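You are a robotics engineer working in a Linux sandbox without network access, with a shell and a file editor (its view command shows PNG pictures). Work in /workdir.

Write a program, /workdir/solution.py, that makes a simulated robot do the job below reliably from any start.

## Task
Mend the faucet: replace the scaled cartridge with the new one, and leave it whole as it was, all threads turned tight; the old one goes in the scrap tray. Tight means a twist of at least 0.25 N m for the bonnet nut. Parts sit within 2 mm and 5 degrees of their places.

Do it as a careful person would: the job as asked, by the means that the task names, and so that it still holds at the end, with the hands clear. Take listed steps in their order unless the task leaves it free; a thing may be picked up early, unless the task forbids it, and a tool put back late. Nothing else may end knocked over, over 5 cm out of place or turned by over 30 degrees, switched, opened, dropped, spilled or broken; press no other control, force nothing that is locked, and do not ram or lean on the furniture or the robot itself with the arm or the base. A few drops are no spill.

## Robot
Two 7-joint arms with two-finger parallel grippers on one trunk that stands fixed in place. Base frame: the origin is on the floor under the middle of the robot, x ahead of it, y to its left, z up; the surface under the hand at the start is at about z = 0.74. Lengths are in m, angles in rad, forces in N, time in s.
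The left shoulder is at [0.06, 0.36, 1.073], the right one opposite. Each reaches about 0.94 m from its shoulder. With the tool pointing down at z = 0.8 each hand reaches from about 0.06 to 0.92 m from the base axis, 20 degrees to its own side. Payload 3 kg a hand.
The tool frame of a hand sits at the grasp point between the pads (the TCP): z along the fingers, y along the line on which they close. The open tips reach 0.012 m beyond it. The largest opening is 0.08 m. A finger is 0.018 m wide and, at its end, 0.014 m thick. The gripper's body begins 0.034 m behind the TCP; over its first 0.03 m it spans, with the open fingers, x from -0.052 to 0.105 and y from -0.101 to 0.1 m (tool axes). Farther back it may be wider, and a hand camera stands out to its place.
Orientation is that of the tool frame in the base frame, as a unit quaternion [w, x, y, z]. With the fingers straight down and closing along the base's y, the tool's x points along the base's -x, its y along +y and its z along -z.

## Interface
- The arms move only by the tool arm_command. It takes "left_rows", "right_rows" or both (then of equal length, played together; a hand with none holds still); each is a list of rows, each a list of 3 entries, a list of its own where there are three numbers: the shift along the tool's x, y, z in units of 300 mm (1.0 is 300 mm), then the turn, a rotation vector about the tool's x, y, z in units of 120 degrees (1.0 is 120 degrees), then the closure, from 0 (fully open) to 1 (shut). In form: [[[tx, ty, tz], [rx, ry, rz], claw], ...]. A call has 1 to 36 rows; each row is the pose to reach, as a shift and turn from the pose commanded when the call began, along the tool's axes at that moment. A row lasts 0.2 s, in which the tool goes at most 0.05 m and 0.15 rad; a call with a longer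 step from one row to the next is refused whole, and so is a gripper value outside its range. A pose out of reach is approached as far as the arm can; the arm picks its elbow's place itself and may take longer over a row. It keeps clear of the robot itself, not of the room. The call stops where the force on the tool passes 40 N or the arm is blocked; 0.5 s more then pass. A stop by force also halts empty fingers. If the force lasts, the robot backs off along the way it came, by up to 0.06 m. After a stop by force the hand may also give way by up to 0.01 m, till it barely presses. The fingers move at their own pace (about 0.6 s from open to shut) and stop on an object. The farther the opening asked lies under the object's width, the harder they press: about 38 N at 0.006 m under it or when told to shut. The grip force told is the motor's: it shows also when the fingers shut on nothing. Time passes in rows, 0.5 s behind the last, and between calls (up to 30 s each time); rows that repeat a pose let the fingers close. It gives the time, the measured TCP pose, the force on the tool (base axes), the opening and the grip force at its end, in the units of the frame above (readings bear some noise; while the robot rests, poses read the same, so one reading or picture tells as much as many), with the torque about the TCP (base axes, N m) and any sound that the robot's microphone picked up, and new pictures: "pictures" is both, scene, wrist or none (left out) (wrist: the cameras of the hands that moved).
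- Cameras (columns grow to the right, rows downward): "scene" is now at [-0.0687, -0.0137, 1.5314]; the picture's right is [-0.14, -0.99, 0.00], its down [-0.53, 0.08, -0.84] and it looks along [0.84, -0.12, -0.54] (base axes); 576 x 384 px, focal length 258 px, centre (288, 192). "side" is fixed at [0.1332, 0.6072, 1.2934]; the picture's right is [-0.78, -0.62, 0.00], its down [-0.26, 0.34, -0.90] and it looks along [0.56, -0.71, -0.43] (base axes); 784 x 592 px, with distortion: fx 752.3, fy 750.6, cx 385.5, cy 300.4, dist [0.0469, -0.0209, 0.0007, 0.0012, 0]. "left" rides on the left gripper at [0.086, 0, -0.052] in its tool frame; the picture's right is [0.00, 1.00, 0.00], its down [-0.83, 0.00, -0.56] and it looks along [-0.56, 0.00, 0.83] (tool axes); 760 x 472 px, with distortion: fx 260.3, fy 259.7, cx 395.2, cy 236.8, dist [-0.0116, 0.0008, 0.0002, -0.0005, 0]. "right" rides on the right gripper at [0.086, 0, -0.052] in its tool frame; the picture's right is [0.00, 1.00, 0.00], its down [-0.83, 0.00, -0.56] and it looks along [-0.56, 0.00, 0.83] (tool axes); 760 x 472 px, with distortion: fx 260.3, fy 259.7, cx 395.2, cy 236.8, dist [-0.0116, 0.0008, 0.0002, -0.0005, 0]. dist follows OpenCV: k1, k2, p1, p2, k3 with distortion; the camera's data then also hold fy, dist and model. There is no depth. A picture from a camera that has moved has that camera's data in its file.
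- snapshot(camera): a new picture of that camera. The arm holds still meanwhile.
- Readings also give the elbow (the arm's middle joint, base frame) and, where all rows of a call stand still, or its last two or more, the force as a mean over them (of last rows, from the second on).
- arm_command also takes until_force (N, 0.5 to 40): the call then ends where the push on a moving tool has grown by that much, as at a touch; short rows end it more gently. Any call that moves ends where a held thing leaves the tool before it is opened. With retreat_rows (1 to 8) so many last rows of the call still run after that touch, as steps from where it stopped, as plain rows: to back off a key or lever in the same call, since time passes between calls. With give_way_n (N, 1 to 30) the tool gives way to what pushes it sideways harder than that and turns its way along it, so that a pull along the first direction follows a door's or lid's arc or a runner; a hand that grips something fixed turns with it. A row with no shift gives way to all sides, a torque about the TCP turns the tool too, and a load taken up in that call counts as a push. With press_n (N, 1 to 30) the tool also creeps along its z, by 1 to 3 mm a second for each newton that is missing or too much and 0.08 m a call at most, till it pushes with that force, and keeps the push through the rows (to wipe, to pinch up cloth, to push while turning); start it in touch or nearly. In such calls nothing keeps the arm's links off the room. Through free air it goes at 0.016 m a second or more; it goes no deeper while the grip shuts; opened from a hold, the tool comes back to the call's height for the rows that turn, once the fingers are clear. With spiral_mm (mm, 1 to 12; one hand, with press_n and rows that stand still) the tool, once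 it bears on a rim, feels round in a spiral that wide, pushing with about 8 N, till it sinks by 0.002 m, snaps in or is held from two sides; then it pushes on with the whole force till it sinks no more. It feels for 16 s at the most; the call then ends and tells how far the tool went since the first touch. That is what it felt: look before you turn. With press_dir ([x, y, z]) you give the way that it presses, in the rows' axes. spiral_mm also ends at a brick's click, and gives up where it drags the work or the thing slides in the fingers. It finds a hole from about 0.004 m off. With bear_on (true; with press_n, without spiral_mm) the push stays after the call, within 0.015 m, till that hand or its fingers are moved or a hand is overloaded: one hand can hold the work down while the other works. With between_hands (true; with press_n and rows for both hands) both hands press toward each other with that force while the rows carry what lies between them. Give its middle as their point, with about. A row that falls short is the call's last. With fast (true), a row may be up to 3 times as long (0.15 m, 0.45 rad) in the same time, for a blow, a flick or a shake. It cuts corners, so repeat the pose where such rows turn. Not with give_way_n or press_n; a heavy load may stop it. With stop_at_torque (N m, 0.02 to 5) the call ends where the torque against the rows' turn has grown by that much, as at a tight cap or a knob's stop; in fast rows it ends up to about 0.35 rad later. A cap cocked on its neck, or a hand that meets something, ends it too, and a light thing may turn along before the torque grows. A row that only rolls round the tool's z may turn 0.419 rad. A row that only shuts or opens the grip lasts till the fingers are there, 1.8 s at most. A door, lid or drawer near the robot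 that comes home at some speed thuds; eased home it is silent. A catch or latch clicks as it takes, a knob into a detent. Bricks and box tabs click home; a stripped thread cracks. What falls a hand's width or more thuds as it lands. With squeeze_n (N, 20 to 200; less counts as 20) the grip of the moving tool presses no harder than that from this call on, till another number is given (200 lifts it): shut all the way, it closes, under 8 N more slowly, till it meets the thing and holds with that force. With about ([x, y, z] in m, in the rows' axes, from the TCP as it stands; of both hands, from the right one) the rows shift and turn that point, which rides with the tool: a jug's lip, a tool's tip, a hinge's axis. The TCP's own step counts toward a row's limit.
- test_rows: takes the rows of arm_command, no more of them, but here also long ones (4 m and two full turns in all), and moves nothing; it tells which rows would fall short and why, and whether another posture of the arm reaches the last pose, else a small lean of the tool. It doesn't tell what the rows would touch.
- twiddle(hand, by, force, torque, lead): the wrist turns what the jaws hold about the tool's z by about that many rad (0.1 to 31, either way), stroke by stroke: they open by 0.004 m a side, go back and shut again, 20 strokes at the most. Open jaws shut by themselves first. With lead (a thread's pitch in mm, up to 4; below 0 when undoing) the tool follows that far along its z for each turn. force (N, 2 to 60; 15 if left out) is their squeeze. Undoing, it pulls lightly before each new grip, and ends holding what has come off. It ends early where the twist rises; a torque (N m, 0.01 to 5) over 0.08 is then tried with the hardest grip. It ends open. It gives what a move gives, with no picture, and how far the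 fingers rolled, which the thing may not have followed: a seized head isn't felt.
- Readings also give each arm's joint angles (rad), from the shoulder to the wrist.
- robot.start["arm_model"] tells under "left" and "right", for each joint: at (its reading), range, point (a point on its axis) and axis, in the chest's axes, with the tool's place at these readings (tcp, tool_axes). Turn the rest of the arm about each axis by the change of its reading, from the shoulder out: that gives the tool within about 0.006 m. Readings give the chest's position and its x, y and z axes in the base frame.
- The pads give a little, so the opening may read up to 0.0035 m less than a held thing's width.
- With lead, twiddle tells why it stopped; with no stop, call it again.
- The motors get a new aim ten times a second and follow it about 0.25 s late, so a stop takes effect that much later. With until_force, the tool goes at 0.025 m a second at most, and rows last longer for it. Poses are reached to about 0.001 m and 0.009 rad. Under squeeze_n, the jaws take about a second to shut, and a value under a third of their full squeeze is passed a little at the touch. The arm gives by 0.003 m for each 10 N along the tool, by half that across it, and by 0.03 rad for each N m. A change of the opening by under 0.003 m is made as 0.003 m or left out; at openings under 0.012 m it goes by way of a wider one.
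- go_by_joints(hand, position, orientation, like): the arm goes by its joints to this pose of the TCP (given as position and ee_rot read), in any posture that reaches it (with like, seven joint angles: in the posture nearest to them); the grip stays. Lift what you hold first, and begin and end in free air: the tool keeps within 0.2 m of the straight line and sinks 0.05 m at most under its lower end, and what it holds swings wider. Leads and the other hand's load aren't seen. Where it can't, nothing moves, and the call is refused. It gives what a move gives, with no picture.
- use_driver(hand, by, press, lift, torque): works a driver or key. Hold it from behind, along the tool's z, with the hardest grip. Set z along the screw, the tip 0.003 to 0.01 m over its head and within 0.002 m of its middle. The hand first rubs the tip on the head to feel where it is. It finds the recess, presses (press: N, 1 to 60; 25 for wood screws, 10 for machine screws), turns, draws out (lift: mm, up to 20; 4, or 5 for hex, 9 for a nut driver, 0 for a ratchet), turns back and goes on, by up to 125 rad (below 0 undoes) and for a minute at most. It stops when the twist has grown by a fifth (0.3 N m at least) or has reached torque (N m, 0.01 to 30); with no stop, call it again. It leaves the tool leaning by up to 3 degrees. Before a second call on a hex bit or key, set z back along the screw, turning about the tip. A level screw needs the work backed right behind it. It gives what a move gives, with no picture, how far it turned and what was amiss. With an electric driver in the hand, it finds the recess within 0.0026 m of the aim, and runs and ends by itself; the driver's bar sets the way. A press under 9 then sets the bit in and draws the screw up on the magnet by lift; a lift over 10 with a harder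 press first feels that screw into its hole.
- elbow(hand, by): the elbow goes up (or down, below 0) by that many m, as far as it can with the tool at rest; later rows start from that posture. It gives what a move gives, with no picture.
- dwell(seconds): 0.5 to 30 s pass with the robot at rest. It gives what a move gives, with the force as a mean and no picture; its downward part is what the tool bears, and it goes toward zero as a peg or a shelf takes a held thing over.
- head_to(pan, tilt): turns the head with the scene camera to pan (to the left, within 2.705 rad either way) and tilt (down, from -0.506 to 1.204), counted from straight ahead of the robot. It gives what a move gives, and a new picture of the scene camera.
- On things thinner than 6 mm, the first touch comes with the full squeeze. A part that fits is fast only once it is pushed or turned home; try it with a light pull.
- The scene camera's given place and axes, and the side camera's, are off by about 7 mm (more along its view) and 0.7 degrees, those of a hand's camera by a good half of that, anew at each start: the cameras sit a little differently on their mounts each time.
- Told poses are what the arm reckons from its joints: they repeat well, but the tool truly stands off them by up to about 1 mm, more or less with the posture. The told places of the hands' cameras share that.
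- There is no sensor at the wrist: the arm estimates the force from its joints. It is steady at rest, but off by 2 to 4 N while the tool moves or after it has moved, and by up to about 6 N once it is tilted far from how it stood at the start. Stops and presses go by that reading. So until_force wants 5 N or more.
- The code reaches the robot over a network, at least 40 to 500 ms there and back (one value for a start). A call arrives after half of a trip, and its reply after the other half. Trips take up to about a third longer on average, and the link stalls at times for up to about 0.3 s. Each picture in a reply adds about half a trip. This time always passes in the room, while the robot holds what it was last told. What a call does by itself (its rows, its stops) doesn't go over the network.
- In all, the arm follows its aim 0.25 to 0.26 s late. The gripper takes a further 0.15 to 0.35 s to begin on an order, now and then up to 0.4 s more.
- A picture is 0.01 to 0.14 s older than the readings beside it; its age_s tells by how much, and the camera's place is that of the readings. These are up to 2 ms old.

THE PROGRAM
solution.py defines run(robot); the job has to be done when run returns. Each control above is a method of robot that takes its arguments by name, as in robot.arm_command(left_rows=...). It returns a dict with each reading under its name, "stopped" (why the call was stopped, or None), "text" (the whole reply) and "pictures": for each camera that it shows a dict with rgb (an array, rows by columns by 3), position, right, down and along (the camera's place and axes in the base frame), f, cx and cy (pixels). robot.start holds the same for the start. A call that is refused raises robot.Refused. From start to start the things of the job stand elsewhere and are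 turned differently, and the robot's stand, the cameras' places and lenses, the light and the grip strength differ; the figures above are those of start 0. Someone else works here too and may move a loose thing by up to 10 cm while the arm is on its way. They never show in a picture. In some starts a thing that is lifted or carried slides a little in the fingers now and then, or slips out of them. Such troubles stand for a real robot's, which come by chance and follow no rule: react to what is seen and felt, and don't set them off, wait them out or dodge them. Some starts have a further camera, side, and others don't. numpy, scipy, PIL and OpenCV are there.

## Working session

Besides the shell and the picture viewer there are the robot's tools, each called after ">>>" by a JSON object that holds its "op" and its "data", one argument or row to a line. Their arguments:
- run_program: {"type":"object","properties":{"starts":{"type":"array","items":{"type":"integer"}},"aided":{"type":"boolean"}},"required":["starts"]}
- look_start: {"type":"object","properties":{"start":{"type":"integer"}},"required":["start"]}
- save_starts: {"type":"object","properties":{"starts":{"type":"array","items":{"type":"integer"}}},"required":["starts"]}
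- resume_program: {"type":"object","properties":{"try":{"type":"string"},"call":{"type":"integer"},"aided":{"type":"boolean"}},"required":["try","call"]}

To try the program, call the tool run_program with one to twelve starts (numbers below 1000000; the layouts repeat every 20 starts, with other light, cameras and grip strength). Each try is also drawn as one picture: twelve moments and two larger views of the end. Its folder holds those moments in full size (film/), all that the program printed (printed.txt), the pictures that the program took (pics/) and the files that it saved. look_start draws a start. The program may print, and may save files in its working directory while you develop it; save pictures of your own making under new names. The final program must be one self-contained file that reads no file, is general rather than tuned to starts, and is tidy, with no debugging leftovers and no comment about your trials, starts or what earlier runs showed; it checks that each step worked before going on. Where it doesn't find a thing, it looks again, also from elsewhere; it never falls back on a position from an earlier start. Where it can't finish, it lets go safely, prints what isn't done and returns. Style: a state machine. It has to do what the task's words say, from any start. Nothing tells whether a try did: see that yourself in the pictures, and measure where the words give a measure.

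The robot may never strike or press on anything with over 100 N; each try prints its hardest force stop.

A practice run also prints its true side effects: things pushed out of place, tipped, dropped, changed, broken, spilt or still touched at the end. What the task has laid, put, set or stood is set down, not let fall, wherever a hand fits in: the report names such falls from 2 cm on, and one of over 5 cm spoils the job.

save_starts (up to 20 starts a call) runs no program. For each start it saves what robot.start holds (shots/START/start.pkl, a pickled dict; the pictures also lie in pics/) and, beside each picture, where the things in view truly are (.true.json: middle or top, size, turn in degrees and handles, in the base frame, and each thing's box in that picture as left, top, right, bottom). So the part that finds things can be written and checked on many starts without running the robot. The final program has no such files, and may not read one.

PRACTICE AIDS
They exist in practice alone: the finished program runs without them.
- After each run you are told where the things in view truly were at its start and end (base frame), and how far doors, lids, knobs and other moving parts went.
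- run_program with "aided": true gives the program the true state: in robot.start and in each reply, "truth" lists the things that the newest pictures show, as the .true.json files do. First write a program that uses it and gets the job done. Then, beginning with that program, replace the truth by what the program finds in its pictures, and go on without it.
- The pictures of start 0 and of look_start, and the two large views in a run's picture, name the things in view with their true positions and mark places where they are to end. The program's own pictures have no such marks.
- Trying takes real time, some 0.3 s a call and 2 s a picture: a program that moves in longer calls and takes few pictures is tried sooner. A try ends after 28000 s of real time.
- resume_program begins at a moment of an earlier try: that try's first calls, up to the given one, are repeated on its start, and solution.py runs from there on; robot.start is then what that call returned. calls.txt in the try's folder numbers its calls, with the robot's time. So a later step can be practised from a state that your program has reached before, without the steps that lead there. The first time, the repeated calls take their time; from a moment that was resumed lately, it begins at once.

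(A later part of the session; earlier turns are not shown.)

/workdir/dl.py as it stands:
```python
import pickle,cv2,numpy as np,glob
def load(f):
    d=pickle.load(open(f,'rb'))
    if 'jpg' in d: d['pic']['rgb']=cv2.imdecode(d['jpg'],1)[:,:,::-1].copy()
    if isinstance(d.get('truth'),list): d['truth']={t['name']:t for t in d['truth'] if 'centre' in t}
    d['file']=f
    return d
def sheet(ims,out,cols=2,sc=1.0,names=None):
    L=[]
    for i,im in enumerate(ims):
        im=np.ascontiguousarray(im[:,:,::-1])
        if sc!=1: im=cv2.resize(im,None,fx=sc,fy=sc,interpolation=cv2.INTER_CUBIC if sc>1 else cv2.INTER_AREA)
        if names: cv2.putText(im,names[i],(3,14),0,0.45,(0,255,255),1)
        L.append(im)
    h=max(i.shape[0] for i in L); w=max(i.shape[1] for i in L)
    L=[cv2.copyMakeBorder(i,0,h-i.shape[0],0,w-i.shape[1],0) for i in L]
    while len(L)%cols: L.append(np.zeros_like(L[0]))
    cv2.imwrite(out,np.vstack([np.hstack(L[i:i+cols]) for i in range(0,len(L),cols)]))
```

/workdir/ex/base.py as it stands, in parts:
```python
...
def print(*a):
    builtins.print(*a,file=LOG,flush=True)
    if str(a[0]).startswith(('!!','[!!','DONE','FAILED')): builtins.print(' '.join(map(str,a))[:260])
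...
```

View /workdir/v/a.png

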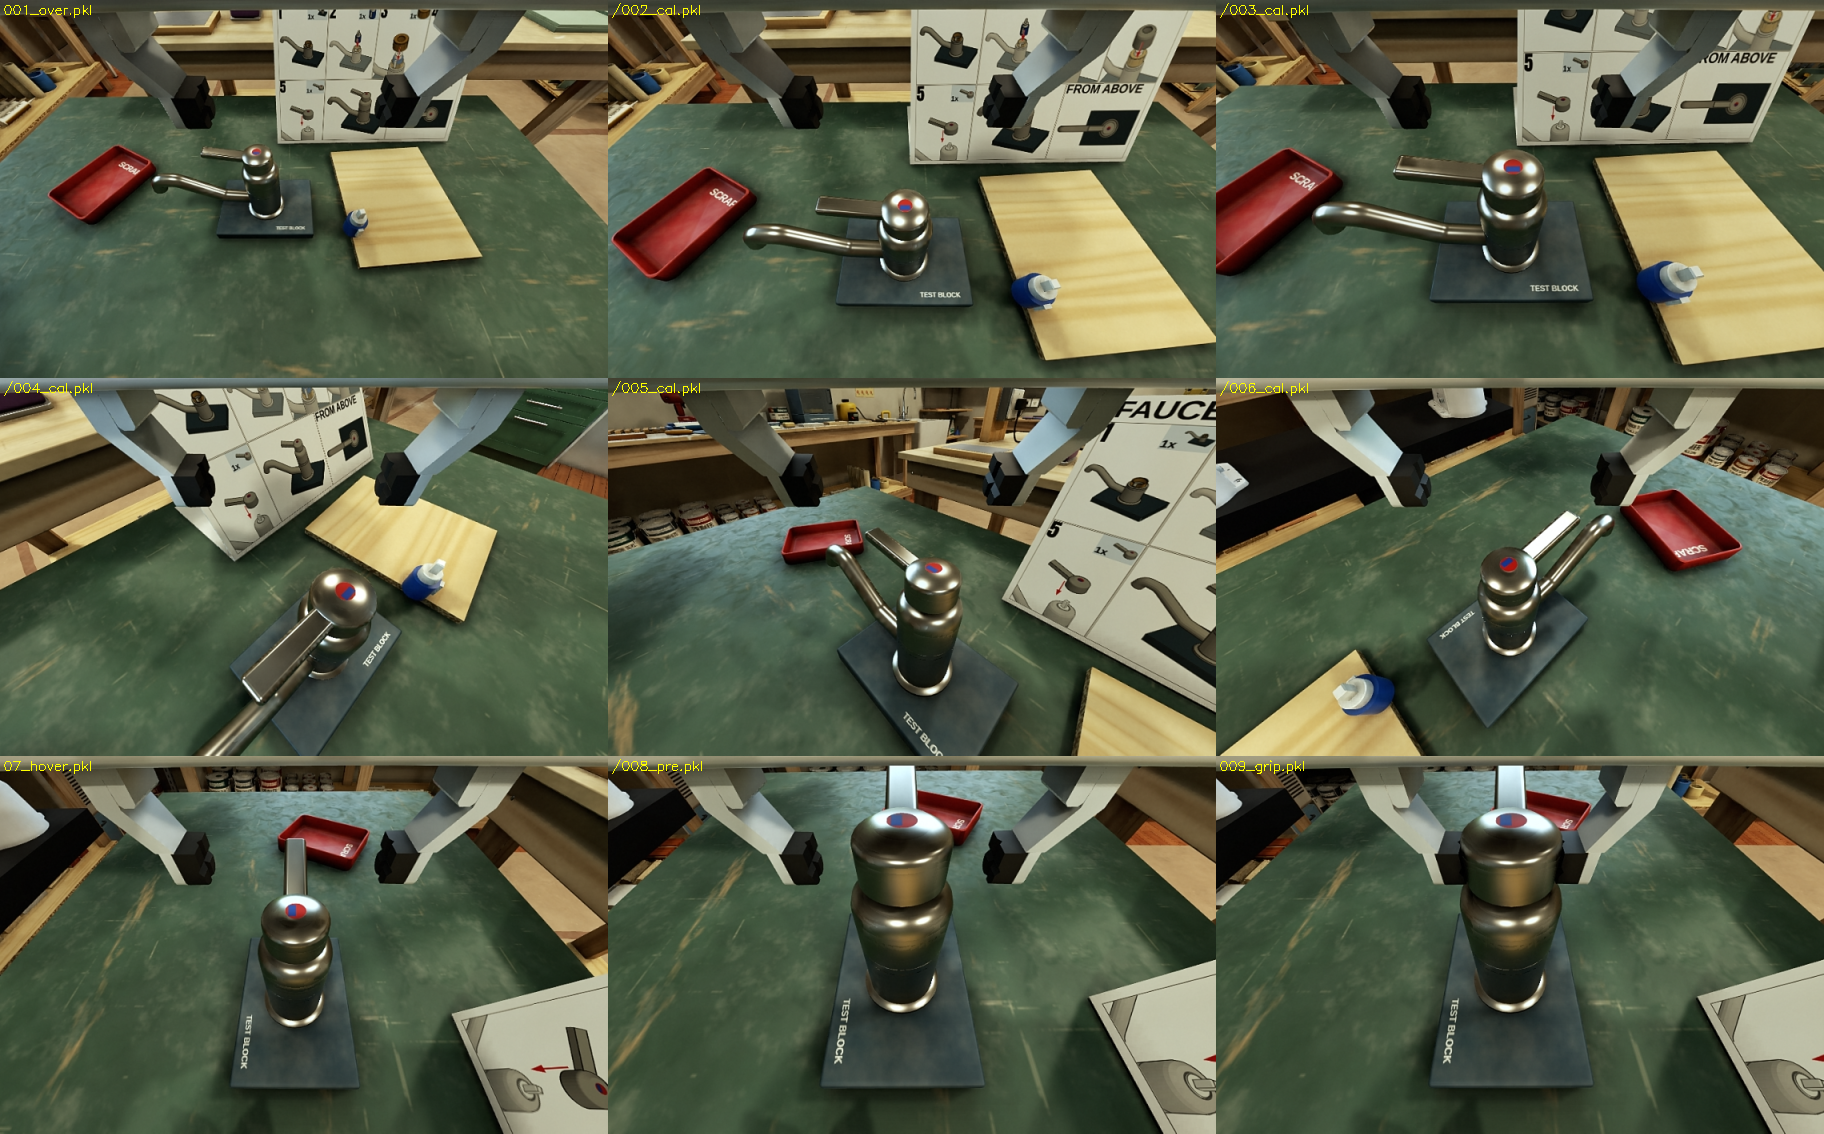

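```bash
cd /workdir && mkdir -p dv && cat > dv/cal0.py <<'E'
import sys; sys.path.insert(0,'.')
from dl import *
from scipy.spatial.transform import Rotation as Rot
from scipy.optimize import least_squares
np.set_printoptions(precision=2,suppress=True,linewidth=170)
def q2R(q): return Rot.from_quat([q[1],q[2],q[3],q[0]]).as_matrix()
def proj(pic,P,dR=np.zeros(3),dt=np.zeros(3)):
    A=np.array([pic['right'],pic['down'],pic['along']]); u,s,v=np.linalg.svd(A); A=u@v
    X=(P-pic['position'])@A.T
    X=(X-dt)@Rot.from_rotvec(dR).as_matrix()
    x,y=X[...,0]/X[...,2],X[...,1]/X[...,2]; r=x*x+y*y; k1,k2,p1,p2,k3=pic['dist']
    s=1+r*(k1+r*(k2+r*k3))
    return np.stack([pic['f']*(x*s+2*p1*x*y+p2*(r+2*x*x))+pic['cx'],pic['fy']*(y*s+p1*(r+2*y*y)+2*p2*x*y)+pic['cy']],-1)
def dot(d,guess):
    im=d['pic']['rgb'].astype(np.float32); u=proj(d['pic'],guess)
    R,G,B=im[...,0],im[...,1],im[...,2]
    s=(np.maximum(R,B)-G)/(im.max(2)+15)
    m=(s>0.25).astype(np.uint8); m=cv2.morphologyEx(m,cv2.MORPH_CLOSE,np.ones((3,3),np.uint8))
    n,l,st,c=cv2.connectedComponentsWithStats(m)
    k=min([i for i in range(1,n) if st[i,4]>15],key=lambda i:np.linalg.norm(c[i]-u))
    return c[k],st[k,4],u
if __name__=='__main__':
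  crops=[]
  for r in sorted(glob.glob('runs/015_*')):
    D=[load(f) for f in sorted(glob.glob(r+'/*.pkl'))[:8]]
    c=np.array(D[0]['truth']['trim dome']['centre']); c[2]=0.9
    U=[dot(d,c) for d in D]
    def res(x):
        return np.concatenate([(proj(d['pic'],c+x[6:9]/1000,x[:3]/1000,x[3:6]/1000)-u[0]) for d,u in zip(D,U)]+[x[:3]/7*.3,x[3:6]/4*.3])
    s=least_squares(res,np.zeros(9))
    print(r[-7:],s.x,'rms',np.sqrt(np.mean(s.fun[:-6]**2)).round(2),[u[1] for u in U])
    for d,u in zip(D[1::2],U[1::2]):
        x,y=u[0].round().astype(int); crops.append(d['pic']['rgb'][y-25:y+25,x-25:x+25])
  sheet(crops,'v/a.png',12,3)
E
python3 dv/cal0.py
```

```text
_start1 [  -8.32  -45.53 -109.87    7.05    3.96   -8.57    0.13   -1.78   17.43] rms 3.37 [np.int32(164), np.int32(305), np.int32(448), np.int32(531), np.int32(254), np.int32(343), np.int32(132), np.int32(524)]
start10 [-13.84 -18.32 -24.27  -1.01   0.76  -5.55  -0.27   0.18   6.85] rms 0.7 [np.int32(166), np.int32(278), np.int32(424), np.int32(485), np.int32(252), np.int32(342), np.int32(369), np.int32(109)]
start11 [ -56.95  -67.41 -171.34    7.62    5.81  -11.55    0.37   -2.16   25.02] rms 4.51 [np.int32(150), np.int32(338), np.int32(493), np.int32(583), np.int32(299), np.int32(421), np.int32(309), np.int32(36)]
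start12 [ -9.41  -4.9  -26.96   1.61   2.93 -16.78  -0.32   0.33   7.61] rms 0.56 [np.int32(83), np.int32(251), np.int32(362), np.int32(439), np.int32(230), np.int32(335), np.int32(336), np.int32(229)]
start13 [22.   64.46 60.26 -6.13  4.19  5.94  0.96 -1.39  0.15] rms 3.75 [np.int32(184), np.int32(273), np.int32(379), np.int32(461), np.int32(244), np.int32(327), np.int32(296), np.int32(404)]
start14 [ -9.44   6.69 -11.83   0.19   3.13  -2.98  -0.92  -0.25   5.56] rms 0.32 [np.int32(175), np.int32(274), np.int32(405), np.int32(499), np.int32(259), np.int32(375), np.int32(415), np.int32(541)]
_start4 [-0.4   7.7  -0.04  0.36  3.16  1.83 -0.8  -0.89  2.67] rms 0.27 [np.int32(72), np.int32(267), np.int32(405), np.int32(513), np.int32(251), np.int32(349), np.int32(405), np.int32(497)]
_start5 [-6.33  6.55 -0.35  1.16  2.83 -0.92 -0.39 -2.37  3.97] rms 0.3 [np.int32(74), np.int32(257), np.int32(390), np.int32(490), np.int32(245), np.int32(366), np.int32(413), np.int32(501)]
_start6 [40.05 66.62 80.2  -9.37  6.07 16.55  1.49 -0.37 -1.65] rms 3.68 [np.int32(119), np.int32(274), np.int32(428), np.int32(518), np.int32(254), np.int32(349), np.int32(332), np.int32(758)]
_start7 [ 81.24  69.46 105.46 -10.9    7.03  17.21   1.27  -0.86  -4.3 ] rms 4.36 [np.int32(173), np.int32(283), np.int32(424), np.int32(528), np.int32(251), np.int32(355), np.int32(290), np.int32(489)]
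_start8 [  2.46   3.42  -3.78  -3.05   1.87 -15.15  -0.11   0.33   6.04] rms 0.28 [np.int32(110), np.int32(254), np.int32(377), np.int32(430), np.int32(230), np.int32(339), np.int32(349), np.int32(394)]
_start9 [-1.93  5.32 -2.33  1.94  1.   -1.78 -0.96 -0.08  3.47] rms 0.21 [np.int32(86), np.int32(270), np.int32(404), np.int32(481), np.int32(248), np.int32(352), np.int32(394), np.int32(561)]
```

View /workdir/v/a.png

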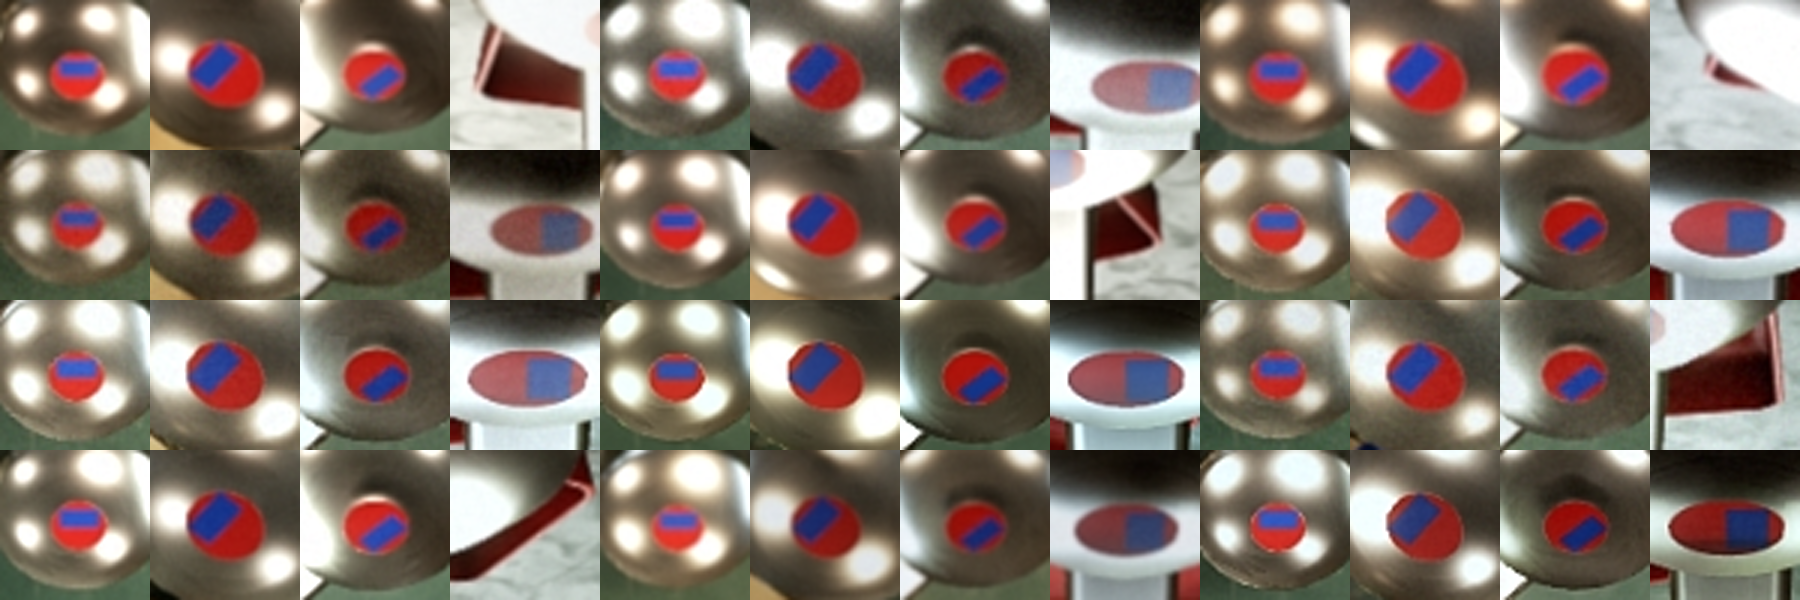

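```bash
cd /workdir && cat > dv/cal1.py <<'E'
import sys; sys.path.insert(0,'.'); sys.path.insert(0,'dv')
from cal0 import *
def dot2(d,guess):
    c,a,_=dot(d,guess); x,y=c.round().astype(int); h=22
    im=cv2.resize(d['pic']['rgb'][y-h:y+h+1,x-h:x+h+1].astype(np.float32),None,fx=4,fy=4,interpolation=cv2.INTER_LINEAR)
    s=(np.maximum(im[...,0],im[...,2])-im[...,1])/(im.max(2)+15)
    hi=np.median(s[80:100,80:100]); 
    m=(s>0.55*hi).astype(np.uint8)
    cs,_=cv2.findContours(m,cv2.RETR_EXTERNAL,cv2.CHAIN_APPROX_NONE)
    k=max(cs,key=cv2.contourArea); (u,v),ax,_=cv2.fitEllipse(k)
    return np.array([x-h+(u+.5)/4-.5,y-h+(v+.5)/4-.5]),max(ax)/4
out={}
for r in sorted(glob.glob('runs/01[35]_*')):
    D=[load(f) for f in sorted(glob.glob(r+'/*.pkl'))[:6]]
    if not D[1]['file'].endswith('cal.pkl'): continue
    c=np.array(D[0]['truth']['trim dome']['centre']); c[2]=0.903
    U=[dot2(d,c) for d in D]
    for zs in (10,0.1):
        def res(x):
            return np.concatenate([(proj(d['pic'],c+x[6:9]/1000,x[:3]/1000,x[3:6]/1000)-u[0]) for d,u in zip(D,U)]+[x[:3]/5*.3,x[3:6]/3*.3,[x[8]/zs*.3]])
        s=least_squares(res,np.zeros(9))
        print(r[-7:],s.x,'rms',np.sqrt(np.mean(s.fun[:-7]**2)).round(2),'dia',np.round(U[2][1]/260*np.dot(c-D[2]['pic']['position'],D[2]['pic']['along'])*1000,1))
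    out[r]=s.x
pickle.dump(out,open('dv/cal.pkl','wb'))
E
python3 dv/cal1.py
```

```text
_start1 [ 1.46  6.08 -3.72  1.34 -3.42 -6.05 -1.46 -0.31 -1.12] rms 0.35 dia 12.3
_start1 [ 1.28  5.95 -4.81  1.33 -2.8  -6.9  -1.45 -0.35 -0.01] rms 0.36 dia 12.3
_start2 [ 0.2   0.19 -6.12 -4.39  1.43 -7.21  0.3  -1.23  1.75] rms 0.3 dia 12.1
_start2 [ 0.86  0.62 -4.42 -4.42  0.5  -5.89  0.28 -1.18  0.02] rms 0.37 dia 12.1
_start3 [-7.81 -0.06  2.78 -2.55  4.01 -3.51 -0.14  1.3   3.91] rms 0.14 dia 12.1
_start3 [-5.21 -0.95  7.49 -2.38  2.12 -0.33 -0.14  1.44  0.05] rms 0.41 dia 12.1
_start4 [ 0.69  0.64 -3.02  1.66  3.19  0.23 -0.9  -0.82 -0.44] rms 0.16 dia 12.2
_start4 [ 0.43  0.52 -3.44  1.67  3.41 -0.12 -0.9  -0.84 -0.01] rms 0.16 dia 12.2
_start1 [ 1.87  6.46 -5.56  1.24 -1.72 -7.77 -1.37 -0.34  1.53] rms 0.42 dia 12.3
_start1 [ 2.09  6.65 -4.14  1.24 -2.58 -6.58 -1.39 -0.29  0.02] rms 0.46 dia 12.3
start10 [-2.31 -5.27 -6.15 -3.19  1.38 -2.16 -0.27  0.2   1.86] rms 0.19 dia 12.1
start10 [-1.2  -5.74 -3.91 -3.09  0.46 -0.68 -0.27  0.27  0.02] rms 0.28 dia 12.1
start11 [  2.05   6.49 -17.8   -1.88   5.3    2.74  -0.44  -0.65   4.78] rms 0.33 dia 13.1
start11 [  4.83   6.77 -11.57  -1.83   2.9    6.41  -0.47  -0.48   0.06] rms 0.61 dia 13.1
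start12 [  1.01   7.31  -4.78  -0.34   3.15 -14.29  -0.35   0.45   1.95] rms 0.37 dia 11.2
start12 [  1.67   7.77  -3.02  -0.37   2.1  -12.79  -0.37   0.51   0.02] rms 0.46 dia 11.2
start13 [ -1.94   7.11  -0.78   4.23   1.63 -11.83   0.12  -1.26  -0.09] rms 0.22 dia 11.4
start13 [ -1.95   7.12  -0.88   4.22   1.68 -11.9    0.13  -1.26  -0.  ] rms 0.22 dia 11.4
start14 [-6.74  2.52 -5.96  0.87  3.2  -4.24 -0.93 -0.19  1.92] rms 0.33 dia 12.3
start14 [-5.64  2.04 -3.73  0.96  2.25 -2.7  -0.94 -0.13  0.02] rms 0.41 dia 12.3
_start4 [-1.97  3.96 -3.21  1.02  3.07  1.06 -0.75 -0.85 -0.1 ] rms 0.28 dia 12.3
_start4 [-2.03  3.94 -3.3   1.02  3.12  0.99 -0.74 -0.85 -0.  ] rms 0.28 dia 12.3
_start5 [-3.01  5.18  0.63  1.48  2.99 -1.82 -0.52 -2.33  0.56] rms 0.23 dia 11.9
_start5 [-2.79  5.32  1.19  1.47  2.7  -1.4  -0.53 -2.31  0.01] rms 0.24 dia 11.9
_start6 [-0.1   5.55 -9.02  0.08  3.53 -0.71  0.65 -0.5   1.11] rms 0.26 dia 12.4
_start6 [ 0.43  5.59 -7.73  0.1   2.96  0.13  0.65 -0.46  0.01] rms 0.3 dia 12.4
_start7 [ 5.84  5.14  2.28 -0.64  0.9   0.74  0.83 -0.95  0.24] rms 0.14 dia 12.3
_start7 [ 6.    5.09  2.58 -0.63  0.78  0.93  0.83 -0.94  0.  ] rms 0.13 dia 12.3
_start8 [  1.55   2.73  -3.55  -2.9    1.27 -14.86  -0.12   0.36   2.37] rms 0.31 dia 11.3
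_start8 [  2.62   2.88  -0.89  -2.89   0.03 -13.08  -0.13   0.44   0.03] rms 0.43 dia 11.3
_start9 [-0.96  2.1  -3.31  2.55  1.29 -3.07 -0.95 -0.08  0.7 ] rms 0.13 dia 12.3
_start9 [-0.54  2.26 -2.63  2.54  0.94 -2.54 -0.95 -0.06  0.01] rms 0.16 dia 12.3
```

```bash
cd /workdir && python3 -c "
from dl import *
ims=[];N=[]
for s in (4,8,12,11,1,13):
    d=load(glob.glob(f'runs/015_start{s}/002*.pkl')[0]); p=d['pic']; print(s,p['f'],p['fy'],p['cx'],p['cy'],p['dist'],p['position']-d['state']['right_position'],p['along'])
    ims.append(p['rgb'][::-1,::-1][:300,130:600]); N.append(str(s))
sheet(ims,'v/a.png',3,1.2,N)
"
```

```text
4 260.3 259.7 395.2 236.8 [-0.0116  0.0008  0.0002 -0.0005  0.    ] [-0.0879 -0.0008  0.0515] [ 0.568   0.0031 -0.823 ]
8 260.3 259.7 395.2 236.8 [-0.0116  0.0008  0.0002 -0.0005  0.    ] [-0.0851  0.0009  0.0503] [ 5.616e-01 -2.000e-04 -8.274e-01]
12 260.3 259.7 395.2 236.8 [-0.0116  0.0008  0.0002 -0.0005  0.    ] [-0.0854  0.0009  0.0496] [ 5.590e-01  7.000e-04 -8.292e-01]
11 260.3 259.7 395.2 236.8 [-0.0116  0.0008  0.0002 -0.0005  0.    ] [-0.0867  0.0012  0.052 ] [ 0.5606 -0.0013 -0.828 ]
1 260.3 259.7 395.2 236.8 [-0.0116  0.0008  0.0002 -0.0005  0.    ] [-8.69e-02 -1.00e-04  5.11e-02] [ 0.5611 -0.0011 -0.8277]
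13 260.3 259.7 395.2 236.8 [-0.0116  0.0008  0.0002 -0.0005  0.    ] [-0.0859 -0.0008  0.0517] [ 5.618e-01 -6.000e-04 -8.272e-01]
```

View /workdir/v/a.png

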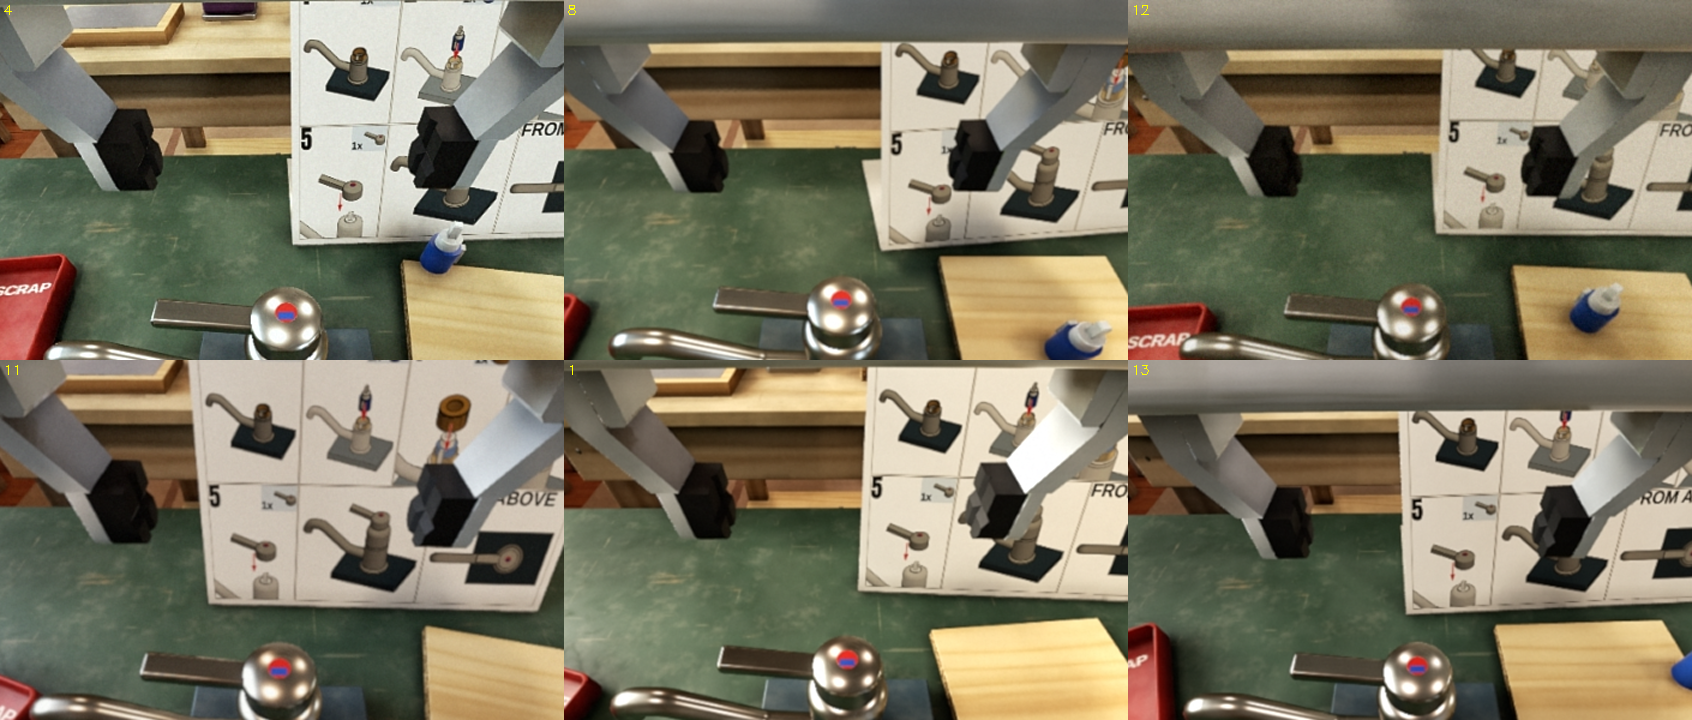

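```bash
cd /workdir && cat > dv/t1.py <<'E'
import sys; sys.path.insert(0,'.'); sys.path.insert(0,'dv')
from cal0 import *
for s in (5,4,12):
  for f in sorted(glob.glob(f'runs/015_start{s}/*.pkl'))[::4]:
    d=pickle.load(open(f,'rb')); p=d['pic']; h=d['hand']; R=q2R(d['state'][h+'_ee_rot']); t=np.array(d['state'][h+'_position'])
    print(s,f[-13:],h[0],t,1000*R.T@(p['position']-t),1000*R.T@p['along'],1000*R.T@p['right'])
E
python3 dv/t1.py
```

```text
5 /001_over.pkl r [ 0.62 -0.1   1.05] [ 86.6   -0.25 -51.7 ] [-561.31    1.36  827.61] [   1.   1000.01   -0.9 ]
5 5/005_cal.pkl r [ 0.7  -0.05  0.97] [ 87.17  -0.35 -52.02] [-560.59    1.61  828.12] [   2.69 1000.     -0.17]
5 /009_grip.pkl r [ 0.73 -0.05  0.89] [ 86.83   0.43 -51.62] [-560.43   -0.38  828.29] [  -0.57 1000.01    0.12]
5 5/013_put.pkl r [ 0.54 -0.07  0.81] [ 87.     0.05 -52.4 ] [-562.8    -0.11  826.6 ] [  -0.57 1000.01   -0.2 ]
5 /017_lift.pkl r [ 0.73 -0.05  0.94] [ 86.8   -0.48 -51.6 ] [-561.9    -1.97  827.3 ] [  -2.   1000.01    0.9 ]
5 5/021_nut.pkl r [ 0.73 -0.05  0.92] [ 86.81   0.17 -51.38] [-564.86    0.48  825.13] [  -0.61 1000.     -1.  ]
5 5/025_low.pkl r [ 0.54 -0.31  0.78] [ 87.    -0.53 -52.27] [-561.64   -0.02  827.33] [  -0.8  1000.01   -0.5 ]
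5 029_hover.pkl l [ 0.73 -0.05  0.94] [ 86.3  -0.2 -51.9] [-561.8    -1.75  827.3 ] [  -1.3 1000.     1.3]
5 /033_tray.pkl l [0.65 0.25 1.  ] [ 86.2    0.73 -52.5 ] [-562.1     0.52  827.1 ] [   0.6 1000.    -0.3]
5 037_hover.pkl r [ 0.69 -0.21  0.86] [ 86.84  -0.23 -51.77] [-560.96   -1.78  827.92] [ -1.38 999.94   1.15]
5 041_carry.pkl r [ 0.73 -0.05  0.97] [ 86.81  -0.4  -51.25] [-562.11    1.3   827.06] [   0.31 1000.     -1.4 ]
5 045_hover.pkl r [ 0.54 -0.31  0.83] [ 86.81  -0.76 -52.05] [-562.82   -0.04  826.67] [   0.09 1000.02    0.09]
5 049_carry.pkl r [ 0.73 -0.05  0.93] [ 87.    -0.35 -52.03] [-562.75    1.35  826.68] [   0.9 1000.    -1. ]
5 053_hover.pkl r [ 0.54 -0.19  0.83] [ 86.61  -0.81 -51.45] [-562.32    0.43  826.95] [   0.29 1000.04   -0.18]
5 057_carry.pkl r [ 0.73 -0.05  0.94] [ 86.89  -0.75 -51.05] [-562.3    -0.6   826.95] [  -0.4  1000.01    0.41]
5 061_hover.pkl r [ 0.54 -0.07  0.83] [ 87.1   -0.05 -51.57] [-563.3     0.54  826.21] [  -1.08 1000.03   -1.42]
5 065_carry.pkl r [ 0.73 -0.05  0.92] [ 86.68   0.53 -52.07] [-560.49   -1.83  828.19] [  -0.39 1000.      1.89]
4 /001_over.pkl r [ 0.62 -0.1   1.05] [ 87.2   -0.58 -51.25] [-564.9     1.48  825.15] [   0.8 1000.    -1.4]
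4 4/005_cal.pkl r [0.7  0.   0.97] [ 86.83   1.1  -51.98] [-562.33   -1.59  826.86] [ -3.21 999.98  -0.29]
4 /009_grip.pkl r [ 0.73 -0.    0.89] [ 86.18   1.09 -51.89] [-562.27   -0.41  826.94] [   1.55 1000.01    1.51]
4 4/013_put.pkl r [ 0.54 -0.02  0.81] [ 86.23   0.49 -51.53] [-562.04    2.29  827.  ] [   1.66 1000.01   -1.74]
4 /017_lift.pkl r [0.73 0.   0.94] [ 87.4   0.1 -51.4] [-563.6   -0.1  826.2] [   1.3 1000.     1. ]
4 4/021_nut.pkl r [0.73 0.   0.92] [ 87.3   -0.74 -52.3 ] [-564.6     1.77  825.41] [  -0.9  1000.01   -2.8 ]
4 4/025_low.pkl r [ 0.54 -0.26  0.78] [ 87.3    0.18 -51.9 ] [-563.3    -0.73  826.21] [   0.5  1000.01    1.3 ]
4 029_hover.pkl l [0.73 0.   0.94] [ 86.3   -0.42 -51.3 ] [-562.3     0.12  826.9 ] [  -0.9 1000.    -0.7]
4 /033_tray.pkl l [0.65 0.25 1.  ] [ 86.    -0.27 -51.5 ] [-562.3    -1.03  827.  ] [   0.1 1000.     1.3]
4 037_hover.pkl r [ 0.85 -0.2   0.95] [ 87.26  -0.21 -51.75] [-562.22    0.16  826.94] [   1.37 1000.01    0.8 ]
12 /001_over.pkl r [ 0.62 -0.1   1.05] [ 85.4    0.2  -50.83] [-562.35    1.1   826.88] [   0.8 1000.    -0.8]
12 2/005_cal.pkl r [ 0.7  -0.05  0.97] [ 84.73   0.2  -50.54] [-561.76    1.01  827.22] [  -0.05 1000.03   -1.29]
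12 /009_grip.pkl r [ 0.73 -0.05  0.89] [ 85.06  -0.14 -50.74] [-561.38    1.66  827.58] [   1.23 1000.03   -1.04]
12 2/013_put.pkl r [ 0.54 -0.07  0.81] [ 84.73   0.18 -50.92] [-562.42    1.39  826.81] [   1.93 1000.01   -0.26]
12 /017_lift.pkl r [ 0.73 -0.05  0.94] [ 85.61   0.66 -50.58] [-561.66    1.31  827.27] [   2.03 1000.03   -0.3 ]
12 2/021_nut.pkl r [ 0.73 -0.05  0.92] [ 85.7    1.1  -50.22] [-561.44    2.98  827.43] [   1.89 1000.     -2.28]
12 2/025_low.pkl r [ 0.54 -0.31  0.78] [ 85.6   0.8 -50.5] [-561.7     0.14  827.32] [   0.   1000.02   -0.2 ]
12 029_hover.pkl l [ 0.73 -0.05  0.94] [ 86.5   0.2 -51.8] [-561.5    0.8  827.5] [   0.4 1000.    -0.7]
12 /033_tray.pkl l [0.65 0.25 1.  ] [ 86.3   0.1 -52.3] [-561.1    2.3  827.7] [   0.7 1000.    -2.2]
12 037_hover.pkl r [ 0.8  -0.24  0.86] [ 85.11   0.47 -50.41] [-562.85    1.14  826.61] [  0.21 999.93  -1.16]
12 041_carry.pkl r [ 0.73 -0.05  0.97] [ 85.7   -0.57 -50.38] [-563.05   -1.58  826.44] [   0.9  1000.01    2.6 ]
12 045_hover.pkl r [ 0.54 -0.31  0.83] [ 85.5    0.56 -50.06] [-560.12    2.01  828.38] [   0.7  1000.01   -1.91]
12 049_carry.pkl r [ 0.73 -0.05  0.94] [ 85.4   0.3 -50.3] [-561.6     2.32  827.41] [   0.   1000.01   -2.8 ]
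12 053_hover.pkl r [ 0.54 -0.19  0.83] [ 85.4    0.6  -50.56] [-562.01    1.81  827.06] [   1.6  1000.     -1.09]
12 057_carry.pkl r [ 0.73 -0.05  0.94] [ 85.7   0.6 -50.3] [-561.2     3.11  827.69] [   2.1 1000.    -2.3]
12 061_hover.pkl r [ 0.54 -0.07  0.83] [ 84.6   -0.05 -51.16] [-561.68    1.72  827.3 ] [  2.2  999.95  -0.58]
12 065_carry.pkl r [ 0.73 -0.05  0.92] [ 85.07   0.11 -50.08] [-562.07    2.02  827.1 ] [   0.29 1000.     -2.14]
```

```bash
cd /workdir && cat > dv/cal2.py <<'E'
import sys; sys.path.insert(0,'.'); sys.path.insert(0,'dv')
from cal0 import *
import copy
exec(open('dv/cal1.py').read().split('out={}')[0].split('from cal0 import *')[1])
M=np.array([[0,1,0],[-.827,0,-.562],[-.562,0,.827]])
res_all={}
for r in sorted(glob.glob('runs/01[35]_*')):
    D=[load(f) for f in sorted(glob.glob(r+'/*.pkl'))[:7]]
    if not D[1]['file'].endswith('cal.pkl'): continue
    c=np.array(D[0]['truth']['trim dome']['centre']); c[2]=0.903
    U=[dot2(d,c) for d in D]
    line=r[-7:]
    for w in (0,0.5,1):
      P=[]
      for d in D:
        R=q2R(d['state']['right_ee_rot']); t=np.array(d['state']['right_position']); p=dict(d['pic'])
        p['position']=(1-w)*p['position']+w*(t+R@[.0862,0,-.0517])
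        for k,m in zip(('right','down','along'),M): p[k]=(1-w)*p[k]+w*R@m
        P.append(p)
      for fs in (1e-4,30):
        def res(x):
            return np.concatenate([(proj(dict(p,f=p['f']*(1+x[9]/1000),fy=p['fy']*(1+x[9]/1000)),c+x[6:9]/1000,x[:3]/1000,x[3:6]/1000)-u[0]) for p,u in zip(P,U)]+[x[:3]/5*.3,x[3:6]/[3,3,8]*.3,[x[8]/3*.3,x[9]/fs*.3]])
        s=least_squares(res,np.zeros(10))
        e=np.sqrt(np.mean(s.fun[:-8]**2)); res_all.setdefault((w,fs),[]).append(e)
        if w==0: line+=' | '+str(s.x.round(1))
    print(line)
for k,v in res_all.items(): print(k,np.median(v).round(3),np.round(v,2))
E
python3 dv/cal2.py
```

```text
_start1 | [ 1.6  1.  -8.2  2.3 -2.6 -8.3 -1.3 -0.3  0.1  0. ] | [  0.6   0.6  -8.3   2.4  -2.8 -12.7  -1.3  -0.3   0.1  32.9]
_start2 | [ 2.4 -0.9 -5.  -4.2  2.2 -8.6  0.3 -1.3  2.4  0. ] | [  0.    1.1  -5.6  -4.5   1.9 -11.6   0.3  -1.3   2.5  19.2]
_start3 | [-8.8  0.8  2.1 -2.6  3.6 -3.1 -0.2  1.4  3.6  0. ] | [-8.3  1.5  2.  -2.7  3.7 -4.  -0.2  1.4  3.6  6.8]
_start4 | [ 2.1  2.5 -1.1  1.3  3.3  0.5 -1.  -0.9 -0.5  0. ] | [ 0.6  4.5 -1.8  1.   3.2 -1.4 -1.  -0.9 -0.4 12.1]
_start1 | [  2.7   2.   -8.3   2.1  -0.8 -10.2  -1.2  -0.4   2.7   0. ] | [  1.6   1.5  -8.5   2.2  -1.1 -15.3  -1.3  -0.4   2.6  38.5]
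start10 | [-3.  -7.5 -6.8 -2.8  1.4 -2.6 -0.2  0.2  1.9  0. ] | [-2.  -5.6 -7.1 -3.   1.4 -4.8 -0.2  0.2  1.8 16.6]
start11 | [  4.7   2.4 -16.7  -1.2   5.9   1.6  -0.3  -0.7   4.9  -0. ] | [  4.9   1.7 -16.5  -1.1   5.9   2.4  -0.3  -0.7   4.9  -5.7]
start12 | [ -0.2   4.9  -7.7   0.1   3.4 -15.5  -0.3   0.5   2.7   0. ] | [ -1.8   6.1  -8.3  -0.    3.1 -17.7  -0.4   0.5   2.8  13.8]
start13 | [ -1.4   4.4  -1.6   4.8   2.7 -14.4   0.2  -1.4   1.4   0. ] | [  0.4   3.8  -1.4   4.9   2.9 -17.1   0.2  -1.3   1.2  20.6]
start14 | [-7.6  2.6 -6.6  0.9  3.1 -4.3 -0.9 -0.2  1.9  0. ] | [-6.3  4.3 -6.9  0.7  3.1 -6.7 -1.  -0.2  1.8 17.8]
_start4 | [-0.5  5.4 -1.4  0.7  3.2  1.2 -0.8 -0.9 -0.2  0. ] | [-2.2  7.6 -2.2  0.5  3.  -0.9 -0.8 -0.9 -0.1 13.4]
_start5 | [-2.6  4.3  0.3  1.6  3.2 -2.3 -0.5 -2.3  0.8  0. ] | [-3.6  5.  -0.   1.5  3.1 -3.6 -0.5 -2.3  0.8  8.7]
_start6 | [ 0.8  3.5 -9.   0.4  3.9 -1.4  0.7 -0.5  1.4  0. ] | [ 0.7  4.  -9.2  0.4  3.9 -2.2  0.7 -0.5  1.4  5.3]
_start7 | [ 6.3  0.4  2.1  0.2  1.4 -0.5  1.  -1.   0.7 -0. ] | [  5.5  -0.8   2.3   0.3   1.4   1.1   1.   -1.    0.8 -12.1]
_start8 | [  2.3   0.9  -3.7  -2.6   2.  -16.6  -0.1   0.3   3.3  -0. ] | [  3.2  -1.6  -3.   -2.2   2.1 -13.2  -0.1   0.3   3.3 -22.4]
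_start9 | [-1.6  3.1 -3.4  2.4  1.1 -2.8 -1.  -0.1  0.6  0. ] | [-2.3  4.  -3.8  2.3  1.  -3.6 -1.  -0.1  0.7  5.5]
(0, 0.0001) 0.295 [0.53 0.33 0.17 0.21 0.54 0.21 0.48 0.35 0.29 0.3  0.29 0.23 0.3  0.35 0.26 0.16]
(0, 30) 0.267 [0.49 0.29 0.16 0.18 0.49 0.19 0.48 0.32 0.26 0.28 0.25 0.21 0.29 0.34 0.25 0.15]
(0.5, 0.0001) 0.274 [0.59 0.3  0.2  0.29 0.58 0.26 0.46 0.3  0.26 0.28 0.12 0.15 0.24 0.41 0.27 0.24]
(0.5, 30) 0.256 [0.56 0.26 0.19 0.26 0.55 0.25 0.46 0.3  0.25 0.23 0.12 0.16 0.24 0.41 0.27 0.22]
(1, 0.0001) 0.338 [0.66 0.29 0.32 0.43 0.65 0.33 0.47 0.34 0.29 0.33 0.16 0.27 0.23 0.53 0.36 0.37]
(1, 30) 0.335 [0.64 0.26 0.28 0.4  0.62 0.32 0.45 0.35 0.29 0.25 0.11 0.25 0.22 0.52 0.37 0.36]
```

```bash
cd /workdir && python3 -c "
from dl import *
ims=[];N=[]
for s in (5,12):
  for k in (61,53,45,64,56,48,66,58,50,40,42,29):
    f=glob.glob(f'runs/015_start{s}/{k:03d}*.pkl')[0]; d=load(f)
    ims.append(d['pic']['rgb'][::-1,::-1][20:330,240:490]); N.append(str(s)+f[-13:-4])
sheet(ims,'v/a.png',6,1.2,N)
"
```

```text
(no output)
```

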